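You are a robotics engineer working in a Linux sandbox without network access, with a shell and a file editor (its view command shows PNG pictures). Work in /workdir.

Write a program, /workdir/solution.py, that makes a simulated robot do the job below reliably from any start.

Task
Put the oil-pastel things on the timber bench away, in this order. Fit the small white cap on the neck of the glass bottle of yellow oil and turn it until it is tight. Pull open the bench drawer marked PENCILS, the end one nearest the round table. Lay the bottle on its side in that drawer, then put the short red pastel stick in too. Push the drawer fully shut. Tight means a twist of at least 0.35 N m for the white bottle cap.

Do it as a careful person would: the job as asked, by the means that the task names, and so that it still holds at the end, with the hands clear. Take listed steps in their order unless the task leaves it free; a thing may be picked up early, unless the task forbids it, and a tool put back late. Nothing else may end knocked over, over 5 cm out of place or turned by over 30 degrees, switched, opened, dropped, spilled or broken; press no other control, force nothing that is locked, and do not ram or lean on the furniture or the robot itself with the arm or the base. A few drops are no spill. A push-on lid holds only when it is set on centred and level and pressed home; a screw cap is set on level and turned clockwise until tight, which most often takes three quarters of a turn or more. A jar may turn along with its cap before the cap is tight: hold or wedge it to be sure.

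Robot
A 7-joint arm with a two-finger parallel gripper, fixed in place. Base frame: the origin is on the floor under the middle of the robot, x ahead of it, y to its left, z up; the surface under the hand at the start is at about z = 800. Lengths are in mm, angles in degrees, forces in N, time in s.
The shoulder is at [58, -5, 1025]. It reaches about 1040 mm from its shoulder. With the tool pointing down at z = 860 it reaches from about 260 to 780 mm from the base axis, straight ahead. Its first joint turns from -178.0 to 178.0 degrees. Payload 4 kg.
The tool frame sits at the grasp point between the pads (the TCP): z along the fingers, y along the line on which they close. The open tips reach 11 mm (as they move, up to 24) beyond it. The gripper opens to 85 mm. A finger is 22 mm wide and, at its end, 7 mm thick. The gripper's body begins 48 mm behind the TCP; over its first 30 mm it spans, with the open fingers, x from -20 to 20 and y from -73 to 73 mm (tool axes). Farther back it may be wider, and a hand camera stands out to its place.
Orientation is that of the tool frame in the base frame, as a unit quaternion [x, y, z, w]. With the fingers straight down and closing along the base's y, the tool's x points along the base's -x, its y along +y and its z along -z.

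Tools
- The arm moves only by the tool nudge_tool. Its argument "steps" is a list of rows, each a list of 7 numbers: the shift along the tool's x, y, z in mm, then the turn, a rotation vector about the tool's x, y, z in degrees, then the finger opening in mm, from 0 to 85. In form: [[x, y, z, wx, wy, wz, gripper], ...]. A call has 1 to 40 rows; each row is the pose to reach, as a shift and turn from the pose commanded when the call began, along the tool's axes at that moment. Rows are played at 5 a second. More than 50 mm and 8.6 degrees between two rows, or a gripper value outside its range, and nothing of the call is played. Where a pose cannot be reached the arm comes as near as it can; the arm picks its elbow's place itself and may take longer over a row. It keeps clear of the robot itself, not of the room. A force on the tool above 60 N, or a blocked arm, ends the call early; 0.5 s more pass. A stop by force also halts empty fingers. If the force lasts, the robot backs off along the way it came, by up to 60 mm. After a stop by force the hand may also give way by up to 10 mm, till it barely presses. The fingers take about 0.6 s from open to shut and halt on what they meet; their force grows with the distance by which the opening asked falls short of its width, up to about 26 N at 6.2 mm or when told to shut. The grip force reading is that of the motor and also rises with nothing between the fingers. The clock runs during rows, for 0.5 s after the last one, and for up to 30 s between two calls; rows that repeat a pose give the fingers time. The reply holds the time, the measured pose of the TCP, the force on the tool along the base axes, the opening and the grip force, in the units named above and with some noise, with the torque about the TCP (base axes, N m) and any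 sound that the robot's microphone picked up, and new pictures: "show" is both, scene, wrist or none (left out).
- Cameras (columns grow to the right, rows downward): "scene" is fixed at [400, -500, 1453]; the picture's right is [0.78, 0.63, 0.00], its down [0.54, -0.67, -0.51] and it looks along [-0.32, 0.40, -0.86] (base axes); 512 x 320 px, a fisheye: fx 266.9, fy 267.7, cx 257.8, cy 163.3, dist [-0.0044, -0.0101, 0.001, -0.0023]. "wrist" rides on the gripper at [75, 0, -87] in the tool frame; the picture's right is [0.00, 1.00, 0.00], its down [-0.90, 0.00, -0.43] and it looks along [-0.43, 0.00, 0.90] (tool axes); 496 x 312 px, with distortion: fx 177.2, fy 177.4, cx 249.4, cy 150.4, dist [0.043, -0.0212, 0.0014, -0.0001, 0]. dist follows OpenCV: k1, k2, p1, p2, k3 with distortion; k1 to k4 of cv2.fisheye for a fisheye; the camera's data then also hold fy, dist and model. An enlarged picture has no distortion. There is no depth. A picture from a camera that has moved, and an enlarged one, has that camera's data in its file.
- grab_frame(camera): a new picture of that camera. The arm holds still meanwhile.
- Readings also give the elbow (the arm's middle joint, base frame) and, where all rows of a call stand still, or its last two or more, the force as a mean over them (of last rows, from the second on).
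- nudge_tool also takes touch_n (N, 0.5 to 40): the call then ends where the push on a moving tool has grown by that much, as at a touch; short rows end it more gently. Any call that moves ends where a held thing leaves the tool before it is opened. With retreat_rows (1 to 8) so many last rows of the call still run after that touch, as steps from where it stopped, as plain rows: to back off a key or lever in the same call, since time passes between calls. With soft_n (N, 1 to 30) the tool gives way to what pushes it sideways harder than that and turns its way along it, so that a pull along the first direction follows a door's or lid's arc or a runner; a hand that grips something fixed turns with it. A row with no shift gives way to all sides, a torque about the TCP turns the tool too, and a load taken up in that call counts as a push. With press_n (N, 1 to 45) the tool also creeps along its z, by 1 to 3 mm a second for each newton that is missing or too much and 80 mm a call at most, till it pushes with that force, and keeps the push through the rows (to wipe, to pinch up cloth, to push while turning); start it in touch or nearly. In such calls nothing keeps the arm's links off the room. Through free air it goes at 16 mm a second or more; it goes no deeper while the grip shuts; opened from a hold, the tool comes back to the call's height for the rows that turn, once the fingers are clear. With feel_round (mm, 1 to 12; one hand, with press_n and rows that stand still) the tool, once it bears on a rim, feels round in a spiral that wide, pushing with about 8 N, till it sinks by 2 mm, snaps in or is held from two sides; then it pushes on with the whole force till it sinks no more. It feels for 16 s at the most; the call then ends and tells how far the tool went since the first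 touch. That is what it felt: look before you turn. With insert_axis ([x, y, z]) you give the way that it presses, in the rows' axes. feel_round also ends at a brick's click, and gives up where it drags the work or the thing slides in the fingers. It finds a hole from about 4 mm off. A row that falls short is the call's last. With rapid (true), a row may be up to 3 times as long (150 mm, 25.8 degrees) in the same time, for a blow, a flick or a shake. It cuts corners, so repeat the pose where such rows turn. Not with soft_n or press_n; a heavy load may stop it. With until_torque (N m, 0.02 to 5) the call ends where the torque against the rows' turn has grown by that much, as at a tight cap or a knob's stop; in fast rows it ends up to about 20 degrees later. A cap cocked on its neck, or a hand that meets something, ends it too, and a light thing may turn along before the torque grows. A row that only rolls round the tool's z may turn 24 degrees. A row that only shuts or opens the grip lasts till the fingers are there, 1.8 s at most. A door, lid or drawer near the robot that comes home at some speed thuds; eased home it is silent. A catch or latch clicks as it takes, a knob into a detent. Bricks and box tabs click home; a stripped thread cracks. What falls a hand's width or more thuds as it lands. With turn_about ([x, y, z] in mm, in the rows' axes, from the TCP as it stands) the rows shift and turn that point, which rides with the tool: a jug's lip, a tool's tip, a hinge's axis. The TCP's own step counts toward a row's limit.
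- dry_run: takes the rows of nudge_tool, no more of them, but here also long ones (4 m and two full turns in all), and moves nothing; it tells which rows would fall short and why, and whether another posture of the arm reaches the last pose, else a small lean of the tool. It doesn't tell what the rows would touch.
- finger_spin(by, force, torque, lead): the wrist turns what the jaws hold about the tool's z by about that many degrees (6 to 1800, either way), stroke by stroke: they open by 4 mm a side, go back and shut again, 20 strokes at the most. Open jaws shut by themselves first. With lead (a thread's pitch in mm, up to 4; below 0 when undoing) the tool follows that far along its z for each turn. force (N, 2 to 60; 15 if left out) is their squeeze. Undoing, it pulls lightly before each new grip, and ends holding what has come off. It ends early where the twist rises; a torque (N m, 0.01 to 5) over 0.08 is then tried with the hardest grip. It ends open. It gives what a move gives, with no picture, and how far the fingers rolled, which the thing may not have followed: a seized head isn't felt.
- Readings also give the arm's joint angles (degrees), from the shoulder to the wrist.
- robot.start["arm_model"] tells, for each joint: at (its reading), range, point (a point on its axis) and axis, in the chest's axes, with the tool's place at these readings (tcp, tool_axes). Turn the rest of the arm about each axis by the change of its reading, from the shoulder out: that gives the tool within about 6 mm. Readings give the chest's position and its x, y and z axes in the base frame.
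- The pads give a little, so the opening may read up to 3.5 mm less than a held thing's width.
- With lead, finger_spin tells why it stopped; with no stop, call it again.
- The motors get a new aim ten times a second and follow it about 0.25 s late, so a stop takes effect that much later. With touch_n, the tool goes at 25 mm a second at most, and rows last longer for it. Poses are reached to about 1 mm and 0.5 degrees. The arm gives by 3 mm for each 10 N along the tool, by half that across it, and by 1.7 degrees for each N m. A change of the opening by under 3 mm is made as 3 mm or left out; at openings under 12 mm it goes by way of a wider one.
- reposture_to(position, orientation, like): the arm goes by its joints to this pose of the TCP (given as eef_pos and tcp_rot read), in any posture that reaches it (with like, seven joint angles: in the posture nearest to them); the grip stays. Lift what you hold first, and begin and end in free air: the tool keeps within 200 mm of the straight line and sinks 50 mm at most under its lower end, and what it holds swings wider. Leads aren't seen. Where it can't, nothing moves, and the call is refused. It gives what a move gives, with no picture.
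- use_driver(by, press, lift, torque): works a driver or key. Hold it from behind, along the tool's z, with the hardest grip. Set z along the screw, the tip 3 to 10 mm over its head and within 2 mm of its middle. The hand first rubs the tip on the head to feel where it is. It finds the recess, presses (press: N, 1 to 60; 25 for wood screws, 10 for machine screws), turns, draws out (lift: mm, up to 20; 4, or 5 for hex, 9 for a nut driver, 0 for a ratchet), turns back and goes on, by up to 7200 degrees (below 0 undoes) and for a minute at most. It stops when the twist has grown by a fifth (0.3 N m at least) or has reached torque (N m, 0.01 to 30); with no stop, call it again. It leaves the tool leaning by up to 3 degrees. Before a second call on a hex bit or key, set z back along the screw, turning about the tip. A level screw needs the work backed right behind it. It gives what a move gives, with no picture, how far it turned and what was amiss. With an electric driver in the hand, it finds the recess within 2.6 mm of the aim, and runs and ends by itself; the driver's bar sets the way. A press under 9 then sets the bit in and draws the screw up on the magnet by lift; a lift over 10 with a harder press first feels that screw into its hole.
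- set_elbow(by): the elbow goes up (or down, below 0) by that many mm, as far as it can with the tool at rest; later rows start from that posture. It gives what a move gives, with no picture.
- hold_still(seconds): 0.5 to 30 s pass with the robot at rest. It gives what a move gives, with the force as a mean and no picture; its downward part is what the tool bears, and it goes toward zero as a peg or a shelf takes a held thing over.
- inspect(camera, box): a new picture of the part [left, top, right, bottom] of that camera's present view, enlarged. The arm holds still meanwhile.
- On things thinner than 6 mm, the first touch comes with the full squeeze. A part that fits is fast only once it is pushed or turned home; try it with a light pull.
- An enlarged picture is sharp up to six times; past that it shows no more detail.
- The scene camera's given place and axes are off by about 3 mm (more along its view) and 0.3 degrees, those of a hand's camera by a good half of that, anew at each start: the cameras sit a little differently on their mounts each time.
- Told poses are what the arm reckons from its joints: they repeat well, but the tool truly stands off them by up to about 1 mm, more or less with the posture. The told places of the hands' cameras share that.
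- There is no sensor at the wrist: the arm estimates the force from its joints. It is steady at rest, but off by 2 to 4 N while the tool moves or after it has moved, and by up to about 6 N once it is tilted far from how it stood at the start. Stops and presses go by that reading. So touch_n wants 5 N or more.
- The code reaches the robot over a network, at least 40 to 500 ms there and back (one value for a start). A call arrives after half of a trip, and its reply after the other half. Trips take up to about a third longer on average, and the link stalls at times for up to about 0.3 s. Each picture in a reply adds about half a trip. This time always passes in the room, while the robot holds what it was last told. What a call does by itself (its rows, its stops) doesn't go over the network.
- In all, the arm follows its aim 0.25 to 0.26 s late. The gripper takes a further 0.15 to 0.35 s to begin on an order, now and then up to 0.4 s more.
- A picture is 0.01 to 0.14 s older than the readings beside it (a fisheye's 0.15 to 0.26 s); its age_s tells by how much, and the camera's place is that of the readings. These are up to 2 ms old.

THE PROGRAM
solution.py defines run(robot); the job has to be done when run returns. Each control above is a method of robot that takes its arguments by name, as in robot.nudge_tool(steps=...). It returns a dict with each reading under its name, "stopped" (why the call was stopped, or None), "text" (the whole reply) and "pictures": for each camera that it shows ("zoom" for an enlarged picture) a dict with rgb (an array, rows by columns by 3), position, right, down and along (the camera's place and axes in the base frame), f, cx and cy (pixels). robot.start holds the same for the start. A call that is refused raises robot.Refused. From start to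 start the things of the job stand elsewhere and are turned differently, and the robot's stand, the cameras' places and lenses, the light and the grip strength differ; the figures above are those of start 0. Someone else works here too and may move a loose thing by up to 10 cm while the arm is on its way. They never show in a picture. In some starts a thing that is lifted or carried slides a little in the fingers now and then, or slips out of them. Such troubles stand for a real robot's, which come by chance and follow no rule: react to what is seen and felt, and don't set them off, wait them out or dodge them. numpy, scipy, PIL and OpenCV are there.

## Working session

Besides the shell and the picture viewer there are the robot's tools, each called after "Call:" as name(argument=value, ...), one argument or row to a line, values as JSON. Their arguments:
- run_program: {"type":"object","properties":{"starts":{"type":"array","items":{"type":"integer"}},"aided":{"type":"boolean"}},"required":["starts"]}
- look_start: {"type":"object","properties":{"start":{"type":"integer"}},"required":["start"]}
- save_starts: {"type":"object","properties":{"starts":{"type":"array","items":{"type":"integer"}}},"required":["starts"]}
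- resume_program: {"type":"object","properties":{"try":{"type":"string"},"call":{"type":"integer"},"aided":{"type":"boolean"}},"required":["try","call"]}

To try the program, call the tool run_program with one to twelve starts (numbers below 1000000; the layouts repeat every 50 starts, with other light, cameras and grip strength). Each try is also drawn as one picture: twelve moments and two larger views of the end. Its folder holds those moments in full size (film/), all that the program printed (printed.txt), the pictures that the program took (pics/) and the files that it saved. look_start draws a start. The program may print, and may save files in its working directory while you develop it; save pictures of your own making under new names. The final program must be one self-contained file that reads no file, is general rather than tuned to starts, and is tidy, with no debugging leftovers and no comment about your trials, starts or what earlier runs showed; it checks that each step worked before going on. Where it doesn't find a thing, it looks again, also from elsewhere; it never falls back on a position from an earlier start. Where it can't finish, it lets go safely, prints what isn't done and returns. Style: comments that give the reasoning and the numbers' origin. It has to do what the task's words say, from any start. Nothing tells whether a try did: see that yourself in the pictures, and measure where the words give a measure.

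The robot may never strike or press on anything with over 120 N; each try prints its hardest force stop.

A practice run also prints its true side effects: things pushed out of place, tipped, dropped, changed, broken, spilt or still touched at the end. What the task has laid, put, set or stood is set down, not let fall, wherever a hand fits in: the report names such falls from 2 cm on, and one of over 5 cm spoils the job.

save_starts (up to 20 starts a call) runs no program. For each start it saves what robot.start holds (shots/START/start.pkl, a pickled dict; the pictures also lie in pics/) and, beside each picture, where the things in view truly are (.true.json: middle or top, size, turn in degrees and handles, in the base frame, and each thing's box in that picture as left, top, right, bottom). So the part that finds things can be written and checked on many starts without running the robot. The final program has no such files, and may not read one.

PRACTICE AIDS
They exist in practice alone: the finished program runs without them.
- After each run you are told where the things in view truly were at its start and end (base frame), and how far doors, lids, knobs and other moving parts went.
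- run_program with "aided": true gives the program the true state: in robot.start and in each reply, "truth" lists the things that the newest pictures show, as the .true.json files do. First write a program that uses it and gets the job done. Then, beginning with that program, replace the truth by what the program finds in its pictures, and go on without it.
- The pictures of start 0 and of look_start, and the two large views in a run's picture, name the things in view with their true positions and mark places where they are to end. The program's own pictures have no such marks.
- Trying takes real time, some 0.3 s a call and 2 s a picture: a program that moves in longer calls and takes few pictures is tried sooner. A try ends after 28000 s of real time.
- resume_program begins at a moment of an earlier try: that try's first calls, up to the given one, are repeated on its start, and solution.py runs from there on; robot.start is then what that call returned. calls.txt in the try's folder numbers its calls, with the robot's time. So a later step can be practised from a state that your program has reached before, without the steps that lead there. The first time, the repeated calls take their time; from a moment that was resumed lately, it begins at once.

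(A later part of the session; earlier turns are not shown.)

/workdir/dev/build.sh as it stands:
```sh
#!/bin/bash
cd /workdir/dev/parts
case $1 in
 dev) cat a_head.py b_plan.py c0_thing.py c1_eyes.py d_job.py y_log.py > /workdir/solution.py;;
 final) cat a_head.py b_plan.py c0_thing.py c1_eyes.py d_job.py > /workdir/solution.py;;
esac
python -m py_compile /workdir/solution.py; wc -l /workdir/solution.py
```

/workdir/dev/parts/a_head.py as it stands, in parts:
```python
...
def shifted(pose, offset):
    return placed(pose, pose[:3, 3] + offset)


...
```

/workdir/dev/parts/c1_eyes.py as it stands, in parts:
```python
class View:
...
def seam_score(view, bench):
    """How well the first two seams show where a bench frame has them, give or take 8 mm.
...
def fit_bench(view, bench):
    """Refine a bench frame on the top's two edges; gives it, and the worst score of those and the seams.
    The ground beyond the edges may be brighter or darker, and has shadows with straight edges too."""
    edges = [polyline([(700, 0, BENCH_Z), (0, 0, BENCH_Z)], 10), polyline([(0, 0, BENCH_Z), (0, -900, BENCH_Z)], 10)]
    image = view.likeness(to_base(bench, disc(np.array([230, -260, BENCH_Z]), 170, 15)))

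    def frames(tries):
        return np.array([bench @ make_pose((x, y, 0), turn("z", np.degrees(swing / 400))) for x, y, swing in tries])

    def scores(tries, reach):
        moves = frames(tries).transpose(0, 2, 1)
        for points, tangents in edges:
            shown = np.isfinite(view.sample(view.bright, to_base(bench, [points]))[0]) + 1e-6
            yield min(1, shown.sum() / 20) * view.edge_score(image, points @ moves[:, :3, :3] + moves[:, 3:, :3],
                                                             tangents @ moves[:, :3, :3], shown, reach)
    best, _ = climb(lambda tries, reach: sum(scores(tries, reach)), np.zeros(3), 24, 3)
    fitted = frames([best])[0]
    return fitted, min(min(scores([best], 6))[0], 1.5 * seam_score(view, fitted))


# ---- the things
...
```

```bash
cd /workdir && sed -n 400,770p dev/parts/d_job.py
```

```text
    def righting_plans(self):
        """Ways to move a fallen cap and tip it away from the hand, by 75 degrees; it topples the rest of a
        quarter turn.  That lays an inverted cap on its side, and the same once more stands it up."""
        cap = self.things["cap"]
        plans = []
        for plan in self.moving_plans("cap"):
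            *way, over, end, _, _ = plan.poses
            grasp, (width, moved) = way[2], plan.note
            heading, pitch = heading_and_pitch(end)
            if width == 2 * CAP_RADIUS and pitch < 55:
                end = tool_pose(end[:3, 3] + 10 * UP, heading, pitch + 75)
                tipped = Thing("cap", to_base(end, to_local(grasp, cap.middle)), heading + 180, not cap.lying)
                # A lying cap is to be met from the side of its top, so that had best face the robot.
                cost = (40 * (grasp[:3, 2] @ level(cap.heading) > 0) if cap.lying
                        else 0.15 * abs(wrapped(heading - self.bearing(moved.middle))))
                poses = [*way, raised_to(end, over[2, 3] + 10), *self.way_out(end, 40)]
                plans.append(Plan(poses, plan.opening, plan.cost + cost, (width, tipped.resting_on(BENCH_Z))))
        return plans

    def cap_bottle(self):
        self.need("bottle", "cap", "pastel")
        if not self.well_placed(self.things["bottle"]):
            self.rearrange("bottle")
            return False
        fallen = self.things["cap"].fallen
        choice = self.choose(self.righting_plans() if fallen else self.capping_plans(), but="cap")
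        if choice is None:
            self.rearrange("cap")
            return False
        if fallen:
            self.move_on_bench(choice)
            self.setbacks += 1
            return False
        cap = self.pick("cap", choice, 2 * CAP_RADIUS)
        if not cap:
            return False
        held = to_local(self.hand.pose, cap.middle)
        self.hand.go(*choice[0].poses[3:6])
        if self.look_again("bottle", self.things["bottle"]) > 25 or not self.set_cap_on(held):
            self.let_go()
            self.things["cap"] = cap
            self.setbacks += 1
            return False
        self.run_cap_down(choice[0].note)
        # The torque is read to about 0.06 N m, so a close result is followed by another go.
        torque = 0.0
        for margin in (0.08, 0.06, 0.03, 0, 0, 0):
            torque = max(torque, self.tighten_cap())
            if torque >= TIGHT + margin:
                break
        else:
            raise Stuck("the cap didn't get tight")
        self.capped = True
        self.things["bottle"] = self.things["bottle"]._replace(capped=True).resting_on(BENCH_Z)
        self.hand.go(raised_to(self.hand.pose, CAP_CARRY_Z), self.hover(self.hand.pose))
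        return True

    def set_cap_on(self, held):
        """Lower the cap, which is held at that point of the tool frame, onto the neck; tells
        whether it went on.  Where it lands on the rim it is lifted and tried at the likeliest
        place that is left: sliding it about would tip the bottle."""
        upright = tool_pose(np.zeros(3), heading_of(self.hand.pose[:3, 0]), 90)
        bottle = self.things["bottle"]
        above = at_height(bottle.middle, BENCH_Z + BOTTLE_HEIGHT + CAP_HEIGHT / 2 + 12)
        self.hand.go(placed(upright, above - upright[:3, :3] @ held))
        places = disc(np.zeros(3), 6, 0.5)
        fits = 1 / (1 + np.exp(4 * (np.linalg.norm(places[:, None] - places, axis=-1) - NECK_PLAY)))
        chance = (1 + np.sum(places ** 2, axis=1) / 4) ** -2.5
        for _ in range(10):
            cap, mouth = self.eyes.cap_and_neck(Thing("cap", to_base(self.hand.pose, held)), bottle)
            if cap is None or mouth is None:
                break
            held = to_local(self.hand.pose, cap)
            on_rim = mouth + CAP_HEIGHT / 2 * UP - upright[:3, :3] @ held
            aim = placed(upright, on_rim + places[np.argmax(fits @ chance)])
            self.hand.settle(shifted(aim, 5 * UP))
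            touched = self.hand.feel(shifted(aim, -24 * UP), speed=12)
            landed = self.hand.position - on_rim
            if touched and landed[2] < -9:        # it sinks by 15 mm onto the thread
                self.hand.trail = []
                return True
            chance *= 1 - 0.9 * fits[np.argmin(np.linalg.norm(places - at_height(landed, 0), axis=1))]
            self.hand.go(raised_to(self.hand.pose, on_rim[2] + 9))
        return False

    def run_cap_down(self, stroke):
        """Turn the cap down between the pads; once it seats, the bottle turns along."""
        left = RUN_DOWN_TURN
        while True:
            self.hand.press(RUN_DOWN_PRESS)
            self.hand.twist(min(stroke, left), 45, press_n=RUN_DOWN_PRESS)
            self.hand.press(1, rows=8)
            pose = self.hand.pose
            self.hand.grip(85)
            left -= stroke
            if left <= 0:
                return
            self.hand.twist(-stroke, 70)
            self.hand.settle(rolled(pose, -stroke))
            self.hand.grip(0)

    def tighten_cap(self):
        """Press the palm on the cap and turn; gives the torque that was reached."""
        pose = self.hand.pose
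        on_cap = tool_pose(at_height(pose[:3, 3], BENCH_Z + CAPPED_HEIGHT - PALM), heading_of(pose[:3, 0]), 90)
        self.hand.go(rolled(shifted(on_cap, 18 * UP), -65), speed=80)
        # The force readings have an offset, so the same steps are made in free air first.
        idle = np.mean([self.hand.turn_step(4) for _ in range(4)], axis=0)
        self.hand.settle(placed(self.hand.pose, on_cap[:3, 3] + 12 * UP))
        if not self.hand.feel(shifted(self.hand.pose, -22 * UP), speed=15):
            raise Stuck("the cap wasn't felt on the bottle")
        # The arm sags outward as it presses, which would lever the bottle onto its
        # rim.  Giving way by 0.4 mm a newton takes that push off again.
        load, given, torques = idle, np.zeros(3), []
        for force, angle in [(16, 0), (24, 0), (32, 0), (39, 0), (TIGHTEN_PRESS, 0)] + [(TIGHTEN_PRESS, 4)] * 9:
            way = 0.4 * at_height(load - idle, 0)
            load = self.hand.turn_step(angle, way, press_n=force)
            given += way
            torques.append(load[2] - idle[2])
        self.hand.turn_step(0, -given, rows=14, press_n=1)
        self.hand.go(placed(self.hand.pose, on_cap[:3, 3] + 30 * UP), speed=60)
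        return np.mean(torques[-5:])

    # ---- steps 2 and 5: the drawer

    def handle_choice(self, now, then):
        """A way to take the bar, between a finger above and one below it, and to
        slide the drawer from one opening to another."""
        out = -self.bench[:3, 0]
        grasps = []
        for pitch, swing, roll in itertools.product((20, 30, 40, 50, 60, 68), (0, -15, 15, -30, 30), (-90, 90)):
            grasp = tool_pose(self.handle(now), self.inward, pitch, roll)
            # The bar lies in the pads' plane however the hand swings about its closing line.
            # It is held 11 mm from the tips, which so stay clear of the drawer's front.
            grasp = backed(make_pose(grasp[:3, 3], grasp[:3, :3] @ turn("y", swing)), 11)
            grasps.append(Plan([grasp], HANDLE_OPENING, 0.12 * abs(swing) + 0.15 * abs(pitch - 35)))
        plans = [plan._replace(poses=self.way_in(plan.poses[0], 60)
                               + self.way_out(shifted(plan.poses[0], (then - now) * out), 60), note=then)
                 for plan in self.planner.sift(grasps, self.drawer_parts(now))]
        return self.choose(plans, drawer=False)

    def longest_pull(self):
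        """How far the drawer can come out, clear of the robot's own plate, and be shut again."""
        edge = np.linspace((FRONT_X, DRAWER_Y - FRONT_HALF_WIDTH, 720), (FRONT_X, DRAWER_Y + FRONT_HALF_WIDTH, 720), 34)
        for pull in np.arange(PULL[1], PULL[0] - 1, -10):
            if (PLATE(to_base(self.bench, edge - (pull, 0, 0))).min() > 18
                    and self.handle_choice(HALFWAY, pull) and self.handle_choice(pull + 5, HALFWAY)):
                return pull
        raise Stuck("there is no room to open the drawer")

    def see_handle(self):
        """Gives the handle's place, or None.  While the drawer is untouched this near
        look corrects the bench frame; later it tells how far the drawer is out."""
        seen = self.eyes.find_handle(self.bench, self.handle(self.pulled))
        if seen is not None:
            inward = self.bench[:3, 0]
            out = (self.handle(self.pulled) - seen) @ inward
            if self.pulled == 0 and abs(out) < 15:
                self.bench = shifted(self.bench, -out * inward)
            else:
                self.pulled = max(self.pulled + out, 0.0)
        return seen

    def take_handle(self, goal):
        """Grip the handle so as to slide the drawer to the goal or, where no one grip
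        does for all the way, to halfway.  Gives that opening, or None if it didn't work."""
        choice = self.handle_choice(self.pulled, goal)
        if choice is None and abs(self.pulled - HALFWAY) > 30:
            choice = self.handle_choice(self.pulled, HALFWAY)
        if choice is None:
            raise Stuck("the drawer's handle is out of reach")
        plan, posture = choice
        high, near, grasp = plan.poses[:3]
        expected = self.handle(self.pulled)
        self.travel(posture)
        self.hand.opening = HANDLE_OPENING
        self.hand.go(near)
        seen = self.see_handle()
        if seen is None and self.setbacks >= 2:
            # The sun may bleach the front from all sides.  The bar is then felt for where this bench has it.
            seen = expected
        if seen is not None and apart(seen, expected) < 30:
            grasp = shifted(grasp, seen - expected)
            self.hand.go(backed(grasp, 40))
            if not self.hand.feel(grasp, speed=25) and abs(self.hand.grip(0) - HANDLE_WIDTH) < 5:
                return plan.note
            self.hand.grip(HANDLE_OPENING)
        self.hand.go(near, high)
        self.setbacks += 1
        return None

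    def slide_drawer(self, goal):
        """Slide the drawer toward an opening, and look where it ends; tells whether it came up against a stop."""
        stop = self.take_handle(goal)
        if stop is None:
            return False
        inward, begin = self.bench[:3, 0], self.hand.pose
        end = shifted(begin, (self.pulled - stop) * inward)
        # The hand gives way to the runners.  The last bit home is eased, until the stop is felt.
        self.hand.move(end if stop > 0 else shifted(end, -15 * inward), speed=100, soft_n=10)
        home = stop == 0 and self.hand.feel(shifted(end, 25 * inward), force=12, speed=5)
        self.pulled += (begin[:3, 3] - self.hand.position) @ inward
        self.hand.grip(HANDLE_OPENING)
        _, near, high = self.way_out(self.hand.pose, 60)
        self.hand.go(near)
        self.see_handle()
        self.hand.go(high)
        return home

    def open_drawer(self):
        pull = self.longest_pull()
        self.slide_drawer(pull)
        return self.pulled > pull - 15

    def shut_drawer(self):
        # Two looks at the handle from different sides may differ by some 6 mm.
        return self.slide_drawer(0.0) and self.pulled < 8

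    # ---- steps 3 and 4: into the drawer

    def drawer_spots(self, margin, count=9):
        """Points on the floor of the drawer's open part."""
        front, side = FRONT_X + FRONT_THICKNESS - self.pulled, DRAWER_HALF_WIDTH - margin
        grid = itertools.product(np.linspace(front + margin, -margin, count),
                                 DRAWER_Y + np.linspace(-side, side, count + 2), [DRAWER_FLOOR_Z])
        return to_base(self.bench, list(grid))

    def stays_where_it_fell(self, name, choice):
        """What has slipped into the drawer is taken again and put in its place, unless the hand can't get at it."""
        return not self.things[name].on_top and (choice is None or self.setbacks > 2)

    def laying_poses(self, lean):
        """Tool poses that have the bottle lying in the drawer, if the fingers lean that much toward its foot."""
        walls = self.obstacles("bottle")
        found = []
        for spot, swing in itertools.product(self.drawer_spots(48), range(0, 360, 30)):
            heading = self.inward + swing
            middle = spot + BOTTLE_RADIUS * UP
            # Balls for its foot, shoulder and cap; the rims at both ends stand out of theirs.
            heights = np.array([BOTTLE_RADIUS, 107, CAPPED_HEIGHT - CAP_RADIUS])
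            axis = middle + np.outer(heights - BOTTLE_GRIP_HEIGHT, level(heading))
            gaps = distance_from(walls, axis) - (BOTTLE_RADIUS + 6, BOTTLE_RADIUS, CAP_RADIUS + 7)
            if gaps.min() > 10:
                # Along the drawer it doesn't roll when that is shut; at one side it leaves room for the pastel.
                # Room beyond its foot is for the case that it slides in the fingers on the way.
                aside = abs(to_local(self.bench, middle)[1] - DRAWER_Y)
                spare = distance_from(walls, axis[0] - 35 * level(heading)) - BOTTLE_RADIUS
                cost = (0.1 * abs(wrapped(swing, 180)) + 0.15 * max(0, 65 - aside)
                        + 0.5 * max(0, 25 - gaps.min()) + 0.25 * max(0, 8 - spare))
                pose = backed(tool_pose(middle, heading, 90 + lean), 3)
                found.append(Plan([pose, raised_to(pose, BOTTLE_CARRY_Z)], 85.0, cost, heading))
        return self.planner.sift(found, walls)

    def bottle_plans(self):
        plans, lays = [], {}
        for grasp in self.grasps("bottle"):
            begin = grasp.poses[0]
            heading, pitch = heading_and_pitch(begin)
            tip = 0 if self.things["bottle"].lying else 90
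            if pitch not in lays:
                lays[pitch] = self.laying_poses(pitch + tip - 90)[:30]
            for lay in lays[pitch]:
                end, over = lay.poses
                lifted = raised_to(begin, BOTTLE_CARRY_Z)
                # Should it slide down on the way, its foot would sweep along what lies under its track.
                track = rod(lifted[:3, 3], over[:3, 3], BOTTLE_RADIUS)
                gap = track(at_height(self.things["pastel"].middle, BOTTLE_CARRY_Z))
                cost = grasp.cost + lay.cost + 0.15 * max(0, 50 - gap)
                short = wrapped(lay.note - heading)
                for change in (short, short - np.copysign(360, short)):
                    if abs(change) < 215:
                        turning = [tool_pose(lifted[:3, 3] + part * (over[:3, 3] - lifted[:3, 3]),
                                             heading + part ** 2 * change, pitch + tip * np.sin(np.pi / 2 * part))
                                   for part in (0.25, 0.5, 0.75)]
                        high = self.hover(tool_pose(over[:3, 3], lay.note, 90))       # from here all of it shows
                        poses = self.way_in(begin, STANDOFF["bottle"]) + [lifted, *turning, over, end, over, high]
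                        plans.append(Plan(poses, 85.0, cost + 0.02 * abs(change), lay.note))
        return plans

    def lay_bottle(self):
        """It is in once it has borne on the drawer's floor, still held at its full width."""
        self.need("bottle", "pastel")
        choice = self.choose(self.bottle_plans(), but="bottle")
        if self.stays_where_it_fell("bottle", choice):
            return True
        if choice is None:
            self.rearrange("bottle")
            return False
        bottle = self.pick("bottle", choice, 2 * BOTTLE_RADIUS)
        if not bottle:
            return False
        *way, end, over, high = choice[0].poses[4:]
        gripped = self.hand.pose
        for poses, speed in ([raised_to(gripped, BOTTLE_CARRY_Z)], 100), (way, 200):
            self.hand.go(*poses, speed=speed, within=8)
            # Held far above its centre of mass it would swing down, or its foot would meet the drawer's rim.
            if not bottle.lying and self.eyes.sag(bottle, gripped) > 10:
                raise Slipped()
        if self.hand.feel(shifted(end, 35 * UP), force=12, speed=25):
            raise Slipped()
        self.set_down(end, 85)
        heading = choice[0].note
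        middle = backed(end, -3)[:3, 3] + (CAPPED_HEIGHT / 2 - BOTTLE_GRIP_HEIGHT) * level(heading)
        laid = Thing("bottle", middle, heading, lying=True, capped=True)
        self.hand.go(over, high)
        # It may roll a little, and the pastel is to go beside it.
        self.things["bottle"] = self.eyes.find_again(laid) or laid
        return True

    def pastel_plans(self):
        pastel = self.things["pastel"]
        obstacles = self.obstacles("pastel")
        plans = []
        for pitch in (90, 75, 60):
            ends = []
            for spot, heading in itertools.product(self.drawer_spots(38), self.inward + np.arange(0, 360, 30)):
                lying = pastel._replace(middle=spot + PASTEL_WIDTH / 2 * UP, heading=heading)
                gap = distance_from(obstacles, np.linspace(*lying.ends(), 5)).min()
                if gap > 20:
                    pose = pinch_pose(lying, heading, pitch)
                    ends.append(Plan([pose, raised_to(pose, 870)], 36.0, 0.2 * max(0, 60 - gap), lying))
            ends = self.planner.sift(ends, obstacles)
            for heading, end in itertools.product((pastel.heading, pastel.heading + 180), ends[:130]):
                grasp = pinch_pose(pastel, heading, pitch)
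                over = raised_to(end.poses[0], 870)
                poses = [*self.way_in(grasp, STANDOFF["pastel"]), raised_to(grasp, 860),
                         over, end.poses[0], over, self.hover(over)]
                change = abs(wrapped(end.note.heading - heading))
                plans.append(Plan(poses, 36.0, end.cost + 0.2 * (90 - pitch) + 0.02 * change, end.note))
        return plans

    def put_pastel(self):
        self.need("pastel")
        choice = self.choose(self.pastel_plans(), but="pastel")
        if self.stays_where_it_fell("pastel", choice):
            return True
        if choice is None:
            self.rearrange("pastel")
            return False
        if not self.pick("pastel", choice, PASTEL_WIDTH):
            return False
        *way, end, over, high = choice[0].poses[3:]
        self.hand.go(*way, shifted(end, 15 * UP))
        self.set_down(end, 30)
        self.hand.go(shifted(end, 70 * UP))
        self.things["pastel"] = choice[0].note
        seen = self.look_again("pastel", choice[0].note) < 60
        self.hand.go(over, high)
        self.setbacks += not seen
        return seen


def run(robot):
    job = Job(robot)
    steps = [("capping the bottle", job.cap_bottle), ("opening the drawer", job.open_drawer),
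             ("laying the bottle in the drawer", job.lay_bottle), ("putting the pastel in", job.put_pastel),
             ("shutting the drawer", job.shut_drawer)]
    try:
        job.find_bench()
        while steps:
            job.repeat(steps[0][1])
            steps.pop(0)
    except (Stuck, robot.Refused) as trouble:
        print(f"Stopped: {trouble}. Not done: {', '.join(name for name, _ in steps)}.")
        try:
            job.let_go()
        except (Stuck, Slipped, robot.Refused):
            print("The hand couldn't be taken clear.")
```

```bash
cd /workdir && cat dev/parts/b_plan.py dev/parts/c0_thing.py; cat dev/t64.py; cat dev/bd.py
```

```text
# ---------------------------------------------------------------- planning

# The robot's own stand, measured in pictures.  The arm doesn't avoid it by
# itself, and the plate is as high as the drawer.
PLATE = box(np.eye(4), (-88, -132, 700), (162, 215, 740))
STAND = [PLATE,
         rod((0, 0, 0), (0, 0, 700), 75),                 # pedestal
         rod((-55, 165, 740), (-55, 165, 1500), 25),      # camera mast
         rod((-50, 165, 1545), (-10, 150, 1545), 65)]     # its head

WRIST_BEHIND_TCP = 309.5          # from robot.start["arm_model"]
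WRIST_REACH = (255.0, 727.0)      # from the shoulder, with the elbow 4+ deg off its ends

# Spheres that cover the hand, but for the finger tips, which are meant to come
# close to things: x, y, z in the tool frame, radius, and y's share of the opening.
HAND = np.array([(0, 0, -250, 48, 0), (0, 0, -200, 46, 0), (0, 0, -155, 44, 0), (0, 0, -112, 42, 0),
                 (0, 0, -76, 30, 0), (80, 0, -98, 22, 0), (55, 0, -120, 20, 0)]      # .. camera, bracket
                + [(x, side * y, z, radius, side * share) for side in (-1, 1) for x, y, z, radius, share in
                   ((56, 28, -160, 26, 0), (0, 41, -72, 22, 0.125), (0, 18, -40, 17, 0.425), (0, 4, -10, 12, 0.5))])

# A chain of poses joined by straight moves, and the fingers' widest opening on it.
Plan = namedtuple("Plan", "poses opening cost note", defaults=(0.0, None))


def chains_of(plans):
    """The plans' poses as one array; each chain rests at its end until all are equally long."""
    length = max(2, *(len(plan.poses) for plan in plans))
    return np.array([plan.poses + plan.poses[-1:] * (length - len(plan.poses)) for plan in plans])


class Planner:
    """The arm's kinematics, and the choice of a way and a posture for a move."""

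    def __init__(self, start):
        model = start["arm_model"]
        chest = make_pose(start["chest position"], np.array(start["chest axes"]).T)
        self.zero = np.array(model["at"])
        self.low, self.high = np.array(model["range"], float).T
        self.points = to_base(chest, model["point"])
        self.axes = unit(np.array(model["axis"]) @ chest[:3, :3].T)
        self.tool = chest @ make_pose(model["tcp"], np.array(model["tool_axes"]).T)
        self.shoulder = at_height(self.points[0], self.points[1][2])
        self.column = rod(at_height(self.shoulder, 740), self.shoulder, 65)

    def forward(self, joints):
        """Tool poses, and the joints' points and axes, for many postures at once."""
        angles = np.radians(joints - self.zero)[..., None, None]
        moved = np.tile(np.eye(4), (len(joints), 1, 1))
        points, axes = np.empty((2, len(joints), 7, 3))
        for j, (point, axis) in enumerate(zip(self.points, self.axes)):
            rotation = moved[:, :3, :3]
            points[:, j], axes[:, j] = rotation @ point + moved[:, :3, 3], rotation @ axis
            skew = np.cross(np.eye(3), axis)
            rotation = rotation @ (np.eye(3) + np.sin(angles[:, j]) * skew
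                                   + (1 - np.cos(angles[:, j])) * (skew @ skew))
            moved[:, :3, :3], moved[:, :3, 3] = rotation, points[:, j] - rotation @ point
        return moved @ self.tool, points, axes

    def solve(self, targets, joints, rounds):
        """Least-motion inverse kinematics, which is how the arm itself follows
        rows.  Gives the joints and the error left (1 degree counts as 5 mm)."""
        lever = 300.0
        for left in range(rounds, -1, -1):
            poses, points, axes = self.forward(joints)
            twist = Rotation.from_matrix(targets[:, :3, :3] @ poses[:, :3, :3].transpose(0, 2, 1))
            error = np.hstack([targets[:, :3, 3] - poses[:, :3, 3], lever * twist.as_rotvec()])
            if left == 0 or np.abs(error).max() < 0.3:
                return joints, np.linalg.norm(error, axis=1)
            rates = np.concatenate([np.cross(axes, poses[:, None, :3, 3] - points), lever * axes], axis=2)
            damped = rates.transpose(0, 2, 1) @ rates + 100 * np.eye(6)
            step = np.degrees(rates @ np.linalg.solve(damped, error[..., None]))[..., 0]
            joints = joints + step * np.minimum(1, 25 / (np.abs(step).max(axis=1, keepdims=True) + 1e-9))

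    def hand_clearance(self, poses, obstacles, opening):
        local = HAND[:, :3] + np.multiply.outer(opening, np.outer(HAND[:, 4], (0, 1, 0)))
        centres = local @ np.swapaxes(poses[..., :3, :3], -1, -2) + poses[..., None, :3, 3]
        return (distance_from(obstacles + STAND + [self.column], centres) - HAND[:, 3]).min(axis=-1)

    def clearance(self, joints, obstacles, opening):
        """The least gap that the arm leaves.  Its links, some 45 mm in radius,
        count as thicker because their place is only predicted."""
        poses, points, _ = self.forward(joints)
        shoulder, elbow, wrist = points[:, 1, None], points[:, 3, None], points[:, 5, None]
        upper = shoulder + np.linspace(0.3, 1, 8)[:, None] * (elbow - shoulder)
        fore = elbow + np.linspace(0.2, 1, 5)[:, None] * (wrist - elbow)
        links = distance_from(obstacles + STAND, np.concatenate([upper, fore], axis=1)).min(axis=1)
        links = np.minimum(links, self.column(fore).min(axis=1))
        return np.minimum(links - 72, self.hand_clearance(poses, obstacles, opening))

    def joint_room(self, joints):
        return np.minimum(joints - self.low, self.high - joints).min(axis=-1)

    def within_reach(self, poses):
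        wrists = poses[..., :3, 3] - WRIST_BEHIND_TCP * poses[..., :3, 2]
        reach = np.linalg.norm(wrists - self.shoulder, axis=-1)
        return (reach > WRIST_REACH[0]) & (reach < WRIST_REACH[1])

    def sift(self, plans, obstacles):
        """The plans, cheapest first, that pass a quick test of their single poses, the arm's links aside."""
        if not plans:
            return []
        poses, openings = chains_of(plans), np.array([[plan.opening] for plan in plans])
        fit = self.within_reach(poses) & (self.hand_clearance(poses, obstacles, openings) > 4)
        return sorted(itertools.compress(plans, fit.all(axis=1)), key=lambda plan: plan.cost)

    def postures(self, targets):
        """Postures for each pose: seven places of the elbow, the wrist bent either way."""
        swings = np.tile([0.0, -15, 15, -32, 32, -50, 50], len(targets))
        owner = np.repeat(np.arange(len(targets)), 7)
        wrists = targets[owner, :3, 3] - WRIST_BEHIND_TCP * targets[owner, :3, 2] - self.shoulder
        seeds = np.tile([0.0, 45, 0, 80, 0, 60, 0], (len(owner), 1))
        seeds[:, 0], seeds[:, 2] = heading_of(wrists.T) + swings, 2 * swings
        joints, error = self.solve(targets[owner], seeds, 40)
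        flipped = joints * [1, 1, 1, 1, 1, -1, 1] + [0, 0, 0, 0, 180, 0, 180]
        joints = wrapped(np.vstack([joints, flipped]))
        good = (np.tile(error, 2) < 1) & (self.joint_room(joints) > 3)
        return joints[good], np.tile(owner, 2)[good]

    def choose(self, plans, obstacles, now):
        """The best of some plans and the posture to begin it in, or None.

        Each plan is played through from each posture, and is rated by the least
        room that it leaves to obstacles and to the joints' ends.
        """
        plans = self.sift(plans, obstacles)
        for first in range(0, min(len(plans), 800), 100):
            batch = plans[first:first + 100]
            chains = chains_of(batch)
            openings, costs = np.array([(plan.opening, plan.cost) for plan in batch]).T
            starts, owner = self.postures(chains[:, 0])
            room = self.play(chains[owner], starts, obstacles, openings[owner])
            if (room > 0).any():
                effort = 0.02 * np.abs(starts - now).max(axis=1) + 0.04 * np.abs(starts[:, 2])
                best = np.argmax(np.where(room > 0, room - effort - costs[owner], -np.inf))
                return batch[owner[best]], starts[best]
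        return None

    def play(self, chains, joints, obstacles, openings):
        """The least room along each chain, up to 25; 0 where it can't be followed."""
        room, joints = np.full(len(chains), 25.0), joints.copy()
        for leg in range(chains.shape[1] - 1):
            begin, end = chains[:, leg], chains[:, leg + 1]
            shift = end[:, :3, 3] - begin[:, :3, 3]
            twist = Rotation.from_matrix(end[:, :3, :3] @ begin[:, :3, :3].transpose(0, 2, 1)).as_rotvec()
            steps = 1 + int(max(np.linalg.norm(shift, axis=1).max(initial=0) / 35,
                                np.degrees(np.linalg.norm(twist, axis=1).max(initial=0)) / 12))
            for part in np.linspace(0, 1, steps + 1)[1:]:
                live = np.flatnonzero(room > 0)
                if not len(live):
                    return room
                targets = begin[live]
                targets[:, :3, 3] += part * shift[live]
                targets[:, :3, :3] = Rotation.from_rotvec(part * twist[live]).as_matrix() @ targets[:, :3, :3]
                reached, error = self.solve(targets, joints[live], 4)
                here = np.minimum(self.clearance(reached, obstacles, openings[live]) - 3,
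                                  2 * (self.joint_room(reached) - 5))
                # A leap of the joints means a singular posture on the way.
                smooth = (error < 2) & (np.abs(reached - joints[live]).max(axis=1) < 35)
                room[live], joints[live] = np.where(smooth, np.minimum(room[live], here), 0), reached
        return room

    def route(self, now, goal, obstacles, opening):
        """Postures to pass from now to goal: straight if that is clear, else by one more."""
        need = min(15, self.clearance(np.array([now, goal]), obstacles, opening).min() - 3)

        def clear(a, b):
            steps = np.linspace(a, b, 2 + int(np.abs(b - a).max() / 4))
            return self.clearance(steps, obstacles, opening).min() >= need
        if clear(now, goal):
            return [goal]
        random = np.random.default_rng(0)
        spread = random.normal(size=(600, 7)) * random.uniform(5, 50, size=(600, 1))
        vias = np.clip((now + goal) / 2 + spread, self.low + 8, self.high - 8)
        vias = vias[self.clearance(vias, obstacles, opening) > need + 10]
        for via in sorted(vias, key=lambda q: np.linalg.norm(q - now) + np.linalg.norm(q - goal)):
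            if clear(now, via) and clear(via, goal):
                return [via, goal]
        raise Stuck("the arm has no clear way")


# ---------------------------------------------------------------- moving

class Hand:
    """The robot's calls, in terms of base-frame poses."""

    def __init__(self, robot):
        self.robot = robot
        self.planner = Planner(robot.start)
        self.reading = robot.start
        self.opening = 85.0
        self.trail = []               # while something is carried: the poses since it was taken

    @property
    def pose(self):
        return make_pose(self.reading["eef_pos"], Rotation.from_quat(self.reading["tcp_rot"]).as_matrix())

    @property
    def position(self):
        return np.array(self.reading["eef_pos"])

    @property
    def joints(self):
        return np.array(self.reading["joint angles"])

    @property
    def width(self):
        return self.reading["grip_width"]

    def play(self, rows, **options):
        """Play rows of shift and turn; tells whether they ran to their end."""
        steps = [[*map(float, row), float(self.opening)] for row in rows]
        width = self.width
        self.reading = self.robot.nudge_tool(steps=steps, **options)
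        if self.trail and (self.width < width - 5 or "left the tool" in str(self.reading["stopped"])):
            raise Slipped()
        return not self.reading["stopped"]

    def row_to(self, target):
        relative = np.linalg.inv(self.pose) @ target
        return np.r_[relative[:3, 3], Rotation.from_matrix(relative[:3, :3]).as_rotvec(degrees=True)]

    def move(self, target, speed=200.0, spin=40.0, **options):
        """Go straight to a pose, easing in and out; speeds are the peaks, per second."""
        whole = self.row_to(target)
        # Rows come 5 a second; a cosine ramp peaks at pi / 2 times its mean speed.
        count = 1 + int(5 * np.pi / 2 * max(np.linalg.norm(whole[:3]) / speed, np.linalg.norm(whole[3:]) / spin))
        if count > 40:
            half_turn = Rotation.from_rotvec(whole[3:] / 2, degrees=True).as_matrix()
            halfway = self.pose @ make_pose(whole[:3] / 2, half_turn)
            return self.move(halfway, speed, spin, **options) and self.move(target, speed, spin, **options)
        return self.play(np.outer((1 - np.cos(np.pi * np.arange(1, count + 1) / count)) / 2, whole), **options)

    def go(self, *targets, within=4.0, **options):
        """Moves through free air, which have to arrive.  A move ends some 1 mm off,
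        differently each time, and more after a push; then it is made again."""
        for target in targets:
            for _ in range(4):
                # An arm that sags under a new load may pass for blocked, so it goes on once more, by touch.
                if not self.move(target, **options) and not self.move(target, 60, touch_n=15):
                    raise Slipped() if self.trail else Stuck("the arm was stopped on its way")
                miss = np.linalg.norm(self.position - target[:3, 3])
                if miss < within:
                    break
            if miss > 12:
                raise Stuck("the arm didn't get where it was sent")
            if self.trail:
                self.trail.append(target)

    def settle(self, target):
        self.go(target, within=0.9)

    def press(self, force, rows=6):
        self.play(np.zeros((rows, 6)), press_n=force)

    def turn_step(self, angle, shift=(0, 0, 0), rows=5, **options):
        """Roll a little with the fingers pointing down, and shift early on the way.
        Gives the horizontal force on the hand, x and y, and the torque against the roll."""
        parts = np.arange(1, rows + 1) / rows
        self.play(np.hstack([np.outer(np.minimum(1, 2 * parts), shift @ self.pose[:3, :3]),
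                             np.outer(parts, (0, 0, angle))]), **options)
        return np.r_[self.reading["force"][:2], self.reading["moment"][2]]

    def twist(self, angle, speed, **options):
        """Roll about the fingers, clockwise as seen from behind them."""
        count = int(np.ceil(5 * abs(angle) / speed))
        return self.play(np.outer(np.arange(1, count + 1) / count, [0, 0, 0, 0, 0, angle]), **options)

    def feel(self, target, force=6.0, speed=20.0):
        """Creep toward a pose; tells whether something was touched on the way."""
        whole = self.row_to(target)
        count = min(40, 1 + int(5 * np.linalg.norm(whole[:3]) / speed))
        return not self.play(np.outer(np.arange(1, count + 1) / count, whole), touch_n=force)

    def grip(self, opening):
        """Open or shut the fingers and wait for them; gives their width."""
        self.opening, self.trail = opening, []
        self.play(np.zeros((3, 6)))
        return self.width

    def travel(self, goal, obstacles):
        """Go by the joints to a posture."""
        for posture in self.planner.route(self.joints, goal, obstacles, self.opening):
            self.reposture(posture)

    def reposture(self, goal, splits=4):
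        """The robot picks another, unchecked way when the tool would stray far
        from the straight line or sink, so such moves are made in halves."""
        if np.abs(goal - self.joints).max() < 1:
            return
        poses = self.planner.forward(np.linspace(self.joints, goal, 15))[0]
        path = poses[:, :3, 3]
        strays = np.linalg.norm(path - np.linspace(path[0], path[-1], 15), axis=1).max() > 140
        sinks = path[:, 2].min() < min(path[0, 2], path[-1, 2]) - 35
        if not (strays or sinks) or not splits:
            try:
                self.reading = self.robot.reposture_to(
                    position=path[-1].tolist(), like=goal.tolist(),
                    orientation=Rotation.from_matrix(poses[-1, :3, :3]).as_quat().tolist())
            except self.robot.Refused:
                if not splits:
                    raise Stuck("the arm found no way to its next posture")
            else:
                if self.reading["stopped"]:
                    raise Stuck("the arm was stopped on its way")
                return
        self.reposture((self.joints + goal) / 2, splits - 1)
        self.reposture(goal, splits - 1)


# ---------------------------------------------------------------- seeing

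CAMERA_IN_TOOL = np.array([75.0, 0.0, -87.0])


class Thing(namedtuple("Thing", "name middle heading lying capped inverted", defaults=(0.0, False, False, False))):
    """A loose thing; the heading of one that lies is that from its foot to its top."""

    @property
    def radius(self):
        return {"cap": CAP_RADIUS, "bottle": BOTTLE_RADIUS, "pastel": PASTEL_WIDTH / 2}[self.name]

    @property
    def length(self):
        bottle = CAPPED_HEIGHT if self.capped else BOTTLE_HEIGHT
        return {"cap": CAP_HEIGHT, "bottle": bottle, "pastel": PASTEL_LENGTH}[self.name]

    @property
    def floor(self):
        """The height of what it rests on."""
        return self.middle[2] - (self.radius if self.lying else self.length / 2)

    @property
    def on_top(self):
        """On the bench, not in the drawer."""
        return self.middle[2] > BENCH_Z

    @property
    def fallen(self):
        """On the bench, but not on its foot."""
        return self.on_top and self.name != "pastel" and (self.lying or self.inverted)

    @property
    def footprint(self):
        return max(self.length / 2, self.radius) if self.lying else self.radius

    def ends(self):
        """The ends of a rod of the thing's radius that about covers it."""
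        half = max(self.length / 2 - self.radius / 2, 1) * (level(self.heading) if self.lying else UP)
        return self.middle - half, self.middle + half

    def resting_on(self, floor):
        return self._replace(middle=self.middle + (floor - self.floor) * UP)

    def shift_by(self, shifts):
        """Its middles and headings after rows of x, y and a third number: how far
        it rises if it stands, and how far its end swings if it lies."""
        return (self.middle + shifts * (1, 1, not self.lying),
                self.heading + np.degrees(shifts[..., 2] / self.footprint) * self.lying)

    def shifted(self, shift):
        middle, heading = self.shift_by(shift)
        return self._replace(middle=middle, heading=heading)

    def turn_to(self, other):
        if not self.lying:
            return 0.0
        return wrapped(other.heading - self.heading, 360 if self.name == "bottle" else 180)

    def change_to(self, other):
        """How far it has moved at the most, to lie as the other does."""
        if (other.lying, other.inverted) != (self.lying, self.inverted):
            return np.inf
        return np.linalg.norm(other.middle - self.middle) + np.radians(abs(self.turn_to(other))) * self.footprint

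    def carry_along(self, pose, other):
        """A pose that is to the other as the given one is to this."""
        rotation = turn("z", self.turn_to(other))
        return make_pose(other.middle + rotation @ (pose[:3, 3] - self.middle), rotation @ pose[:3, :3])
import pickle,numpy as np
np.set_printoptions(precision=2,suppress=True,linewidth=170)
R=pickle.load(open('/tmp/d63_0.pkl','rb'))+pickle.load(open('/tmp/d63_1.pkl','rb'))
print(len(R),sum(r[1] for r in R))
for k in R[0][2]:
    T=np.array([r[2][k] for r in R if r[1]]); F=np.array([r[2][k] for r in R if not r[1] and r[2][k][0]>20]); nm=[r[0] for r in R if r[1]]
    o=np.argsort(-T[:,0])[:4]; print(k,'err',[(nm[i],T[i,0].item()) for i in o],'med',np.median(T[:,0]),'edge low',np.sort(T[:,1])[:6])
    f=lambda A,w:np.minimum(A[:,1],1.5*(A[:,2]-w*A[:,3].clip(0)))
    for w in 0,1: print('    ',w,'T',np.sort(f(T,w))[:8],[nm[i] for i in np.argsort(f(T,w))[:6]],'F',np.sort(f(F,w))[::-1][:6])
    print('     beyond T',np.sort(T[:,3])[::-1][:6],np.median(T[:,3]).round(2))
from t6 import *
import truth as TR
FR={}
for s in range(50):
    h,u,v=TR.bench(s); FR[s]=make_pose([*(h+25*v+283*u),0],np.array([[*v,0],[*u,0],[0,0,1]]).T)
def cases():
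    seen=set()
    for d in sorted(glob.glob('/workdir/runs/02[6-9]_*')+glob.glob('/workdir/runs/0[3-9]*'))[::-1]:
        s=int(d.split('start')[1]); fs=sorted(glob.glob(d+'/v*_find_bench.pkl'))
        if len(fs)<3 or s in seen: continue
        seen.add(s); yield s,fs,FR[s%50]
def err(B,b): return round(float(np.abs([to_local(B,to_base(b,(0,-283,0)))[0],to_local(B,to_base(b,(200,0,0)))[1]]).max()),1), round(float(wrapped(heading_of(b[:3,0])-heading_of(B[:3,0]))),1)
```

```bash
cd /workdir/dev && python t64.py; cat t63.py
```

```text
177 132
L24 err [('262:010', 13.4), ('188:008', 8.6), ('287:008', 8.5), ('231:009', 7.3)] med 3.2 edge low [0.08 0.08 0.25 0.36 0.4  0.41]
     0 T [-0.14  0.04  0.08  0.08  0.16  0.25  0.25  0.29] ['262:010', '301:027', '48:023', '48:009', '301:023', '179:009'] F [0.32 0.3  0.28 0.28 0.26 0.26]
     1 T [-0.14  0.04  0.08  0.08  0.16  0.25  0.25  0.29] ['262:010', '301:027', '48:023', '48:009', '301:023', '179:009'] F [0.23 0.2  0.19 0.19 0.18 0.17]
     beyond T [ 0.03  0.01 -0.04 -0.05 -0.05 -0.05] -0.23
L12 err [('262:010', 13.4), ('188:008', 8.6), ('287:008', 8.5), ('231:009', 7.3)] med 3.2 edge low [0.08 0.08 0.25 0.36 0.4  0.41]
     0 T [-0.14  0.04  0.08  0.08  0.16  0.25  0.25  0.29] ['262:010', '301:027', '48:023', '48:009', '301:023', '179:009'] F [0.32 0.28 0.26 0.23 0.23 0.2 ]
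     1 T [-0.14  0.04  0.08  0.08  0.16  0.25  0.25  0.29] ['262:010', '301:027', '48:023', '48:009', '301:023', '179:009'] F [0.23 0.2  0.19 0.19 0.18 0.17]
     beyond T [ 0.03  0.01 -0.04 -0.05 -0.05 -0.05] -0.23
X12 err [('262:010', 13.8), ('188:008', 7.8), ('301:021', 7.4), ('266:009', 6.4)] med 3.05 edge low [0.54 0.54 0.59 0.59 0.59 0.6 ]
     0 T [-0.13  0.12  0.27  0.33  0.47  0.49  0.5   0.52] ['262:010', '301:027', '301:029', '301:023', '287:008', '216:009'] F [0.61 0.59 0.58 0.55 0.48 0.47]
     1 T [-0.13  0.12  0.27  0.33  0.47  0.49  0.5   0.52] ['262:010', '301:027', '301:029', '301:023', '287:008', '216:009'] F [0.61 0.59 0.58 0.55 0.48 0.47]
     beyond T [-0.   -0.05 -0.05 -0.06 -0.06 -0.06] -0.23
F24 err [('188:008', 41.7), ('262:010', 13.4), ('287:008', 8.5), ('301:021', 7.4)] med 3.2 edge low [0.23 0.4  0.45 0.45 0.47 0.48]
     0 T [-0.14 -0.05  0.12  0.16  0.23  0.28  0.4   0.43] ['262:010', '188:008', '301:027', '301:023', '179:009', '301:029'] F [0.61 0.59 0.58 0.55 0.49 0.48]
     1 T [-0.14 -0.05  0.12  0.16  0.23  0.28  0.4   0.43] ['262:010', '188:008', '301:027', '301:023', '179:009', '301:029'] F [0.61 0.59 0.58 0.55 0.49 0.48]
     beyond T [ 0.01 -0.   -0.05 -0.05 -0.06 -0.06] -0.23
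F12 err [('188:008', 41.7), ('262:010', 13.4), ('287:008', 8.5), ('301:021', 7.4)] med 3.2 edge low [0.23 0.4  0.45 0.45 0.47 0.48]
     0 T [-0.14 -0.05  0.12  0.16  0.23  0.28  0.4   0.43] ['262:010', '188:008', '301:027', '301:023', '179:009', '301:029'] F [0.61 0.59 0.58 0.55 0.49 0.48]
     1 T [-0.14 -0.05  0.12  0.16  0.23  0.28  0.4   0.43] ['262:010', '188:008', '301:027', '301:023', '179:009', '301:029'] F [0.61 0.59 0.58 0.55 0.49 0.48]
     beyond T [ 0.01 -0.   -0.05 -0.05 -0.06 -0.06] -0.23
G12 err [('262:010', 13.8), ('301:021', 7.4), ('48:011', 7.1), ('188:008', 7.1)] med 3.1 edge low [0.41 0.45 0.51 0.51 0.54 0.54]
     0 T [-0.13  0.12  0.16  0.28  0.35  0.41  0.43  0.45] ['262:010', '301:027', '301:023', '301:029', '216:009', '179:009'] F [0.61 0.59 0.58 0.55 0.48 0.47]
     1 T [-0.13  0.12  0.16  0.28  0.35  0.41  0.43  0.45] ['262:010', '301:027', '301:023', '301:029', '216:009', '179:009'] F [0.61 0.59 0.58 0.55 0.48 0.47]
     beyond T [ 0.03 -0.   -0.05 -0.05 -0.06 -0.06] -0.23
from t62 import *
import sys
# add older runs: 4th find_bench view, true frame
seen={c[1] for c in C}
for s,fs,B in cases():
    if len(fs)>3 and fs[3] not in seen and int(fs[3].split('/')[-2][:3])>=35 and s!=289: C.append((s,fs[3],B,0,None))
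def seam2(view,bench,im,k=0.05):
    keep=view.bright; view.bright=im; r=seam_score(view,bench); view.bright=keep; return r
def fit2(view,bench,mode,reach0):
    like=view.likeness(to_base(bench, disc(np.array([230, -260, BENCH_Z]), 170, 15)))
    def frames(tries): return np.array([bench @ make_pose((x, y, 0), turn("z", np.degrees(swing / 400))) for x, y, swing in tries])
    def scores(tries, reach):
        moves = frames(tries).transpose(0, 2, 1)
        for points, tangents in EDGES:
            shown = np.isfinite(view.sample(view.bright, to_base(bench, [points]))[0]) + 1e-6
            ims={'L':[like],'P':[view.pale]}.get(mode,[like,view.pale])
            S=[min(1, shown.sum() / 20) * view.edge_score(im, points @ moves[:, :3, :3] + moves[:, 3:, :3], tangents @ moves[:, :3, :3], shown, reach) for im in ims]
            front=points[0,0]==0 and points[0,1]<0
            yield np.max(S,0) if mode=='X' or front and mode in 'FG' else S[0] if mode=='F' else np.mean(S,0)
    best,_=climb(lambda t,r:sum(scores(t,r)),np.zeros(3),reach0,3)
    return frames([best])[0],min(scores([best],6))[0]
rng=np.random.default_rng(1); rows=[]
for i,(s,f,b,e,sc) in enumerate(C):
    if i%2!=int(sys.argv[1]): continue
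    v=load(f); view=V(v); B=FR[s%50]; blue=np.log(v['pic']['rgb'][...,2].astype(np.float32)+12)
    start=B@make_pose((*rng.uniform(-12,12,2),0),turn('z',rng.uniform(-.8,.8))) if e<20 else b
    out={}
    for mode,r0 in ('L',24),('L',12),('X',12),('F',24),('F',12),('G',12):
        fb,es=fit2(view,start,mode,r0); out[mode+str(r0)]=(err(B,fb)[0],es,seam_score(view,fb),seam_score(view,fb@make_pose((0,480,0),np.eye(3))))
    rows.append((lab(f),e<20,out))
pickle.dump(rows,open(f'/tmp/d63_{sys.argv[1]}.pkl','wb'))
```

```bash
cd /workdir/dev && python - <<'E'
p='parts/c1_eyes.py'; s=open(p).read()
old="""    fitted = frames([best])[0]
    return fitted, min(min(scores([best], 6))[0], 1.5 * seam_score(view, fitted))
"""
new="""    fitted = frames([best])[0]
    beyond_end = seam_score(view, shifted(fitted, 480 * fitted[:3, 1]))
    return fitted, min(min(scores([best], 6))[0], 1.5 * (seam_score(view, fitted) - max(beyond_end, 0)))
"""
assert old in s; open(p,'w').write(s.replace(old,new))
E
./build.sh dev
```

```text
1760 /workdir/solution.py
```

Call:
run_program(
  starts=[48],
  aided=true,
)

```text
start 48: the program ran to its end; ended at 326 s after 171 calls; force stops 0; side effects: none; picture: runs/058_start48/film.png
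truly, at the start (base frame, mm): linseed oil bottle middle [556.0, 420.0, 871.0], turned -20.0 degrees; pencils drawer middle [697.0, 367.0, 670.0], slid to 0.0 (shut 0.0, open 340.0); dark red pastel middle [813.0, 314.0, 806.0], turned -66.0 degrees
truly, at the end (base frame, mm): pencils drawer middle [697.0, 367.0, 670.0], slid to 0.0 (shut 0.0, open 340.0)
truly, parts that move: pencils drawer slides from 0 (shut) to 340 (open) mm: 0 at the start, 0 to 297.1 on the way, 0 at the end; rags drawer slides from 0 (shut) to 340 (open) mm: 0 at the start, 0 to 0 on the way, 0 at the end
```

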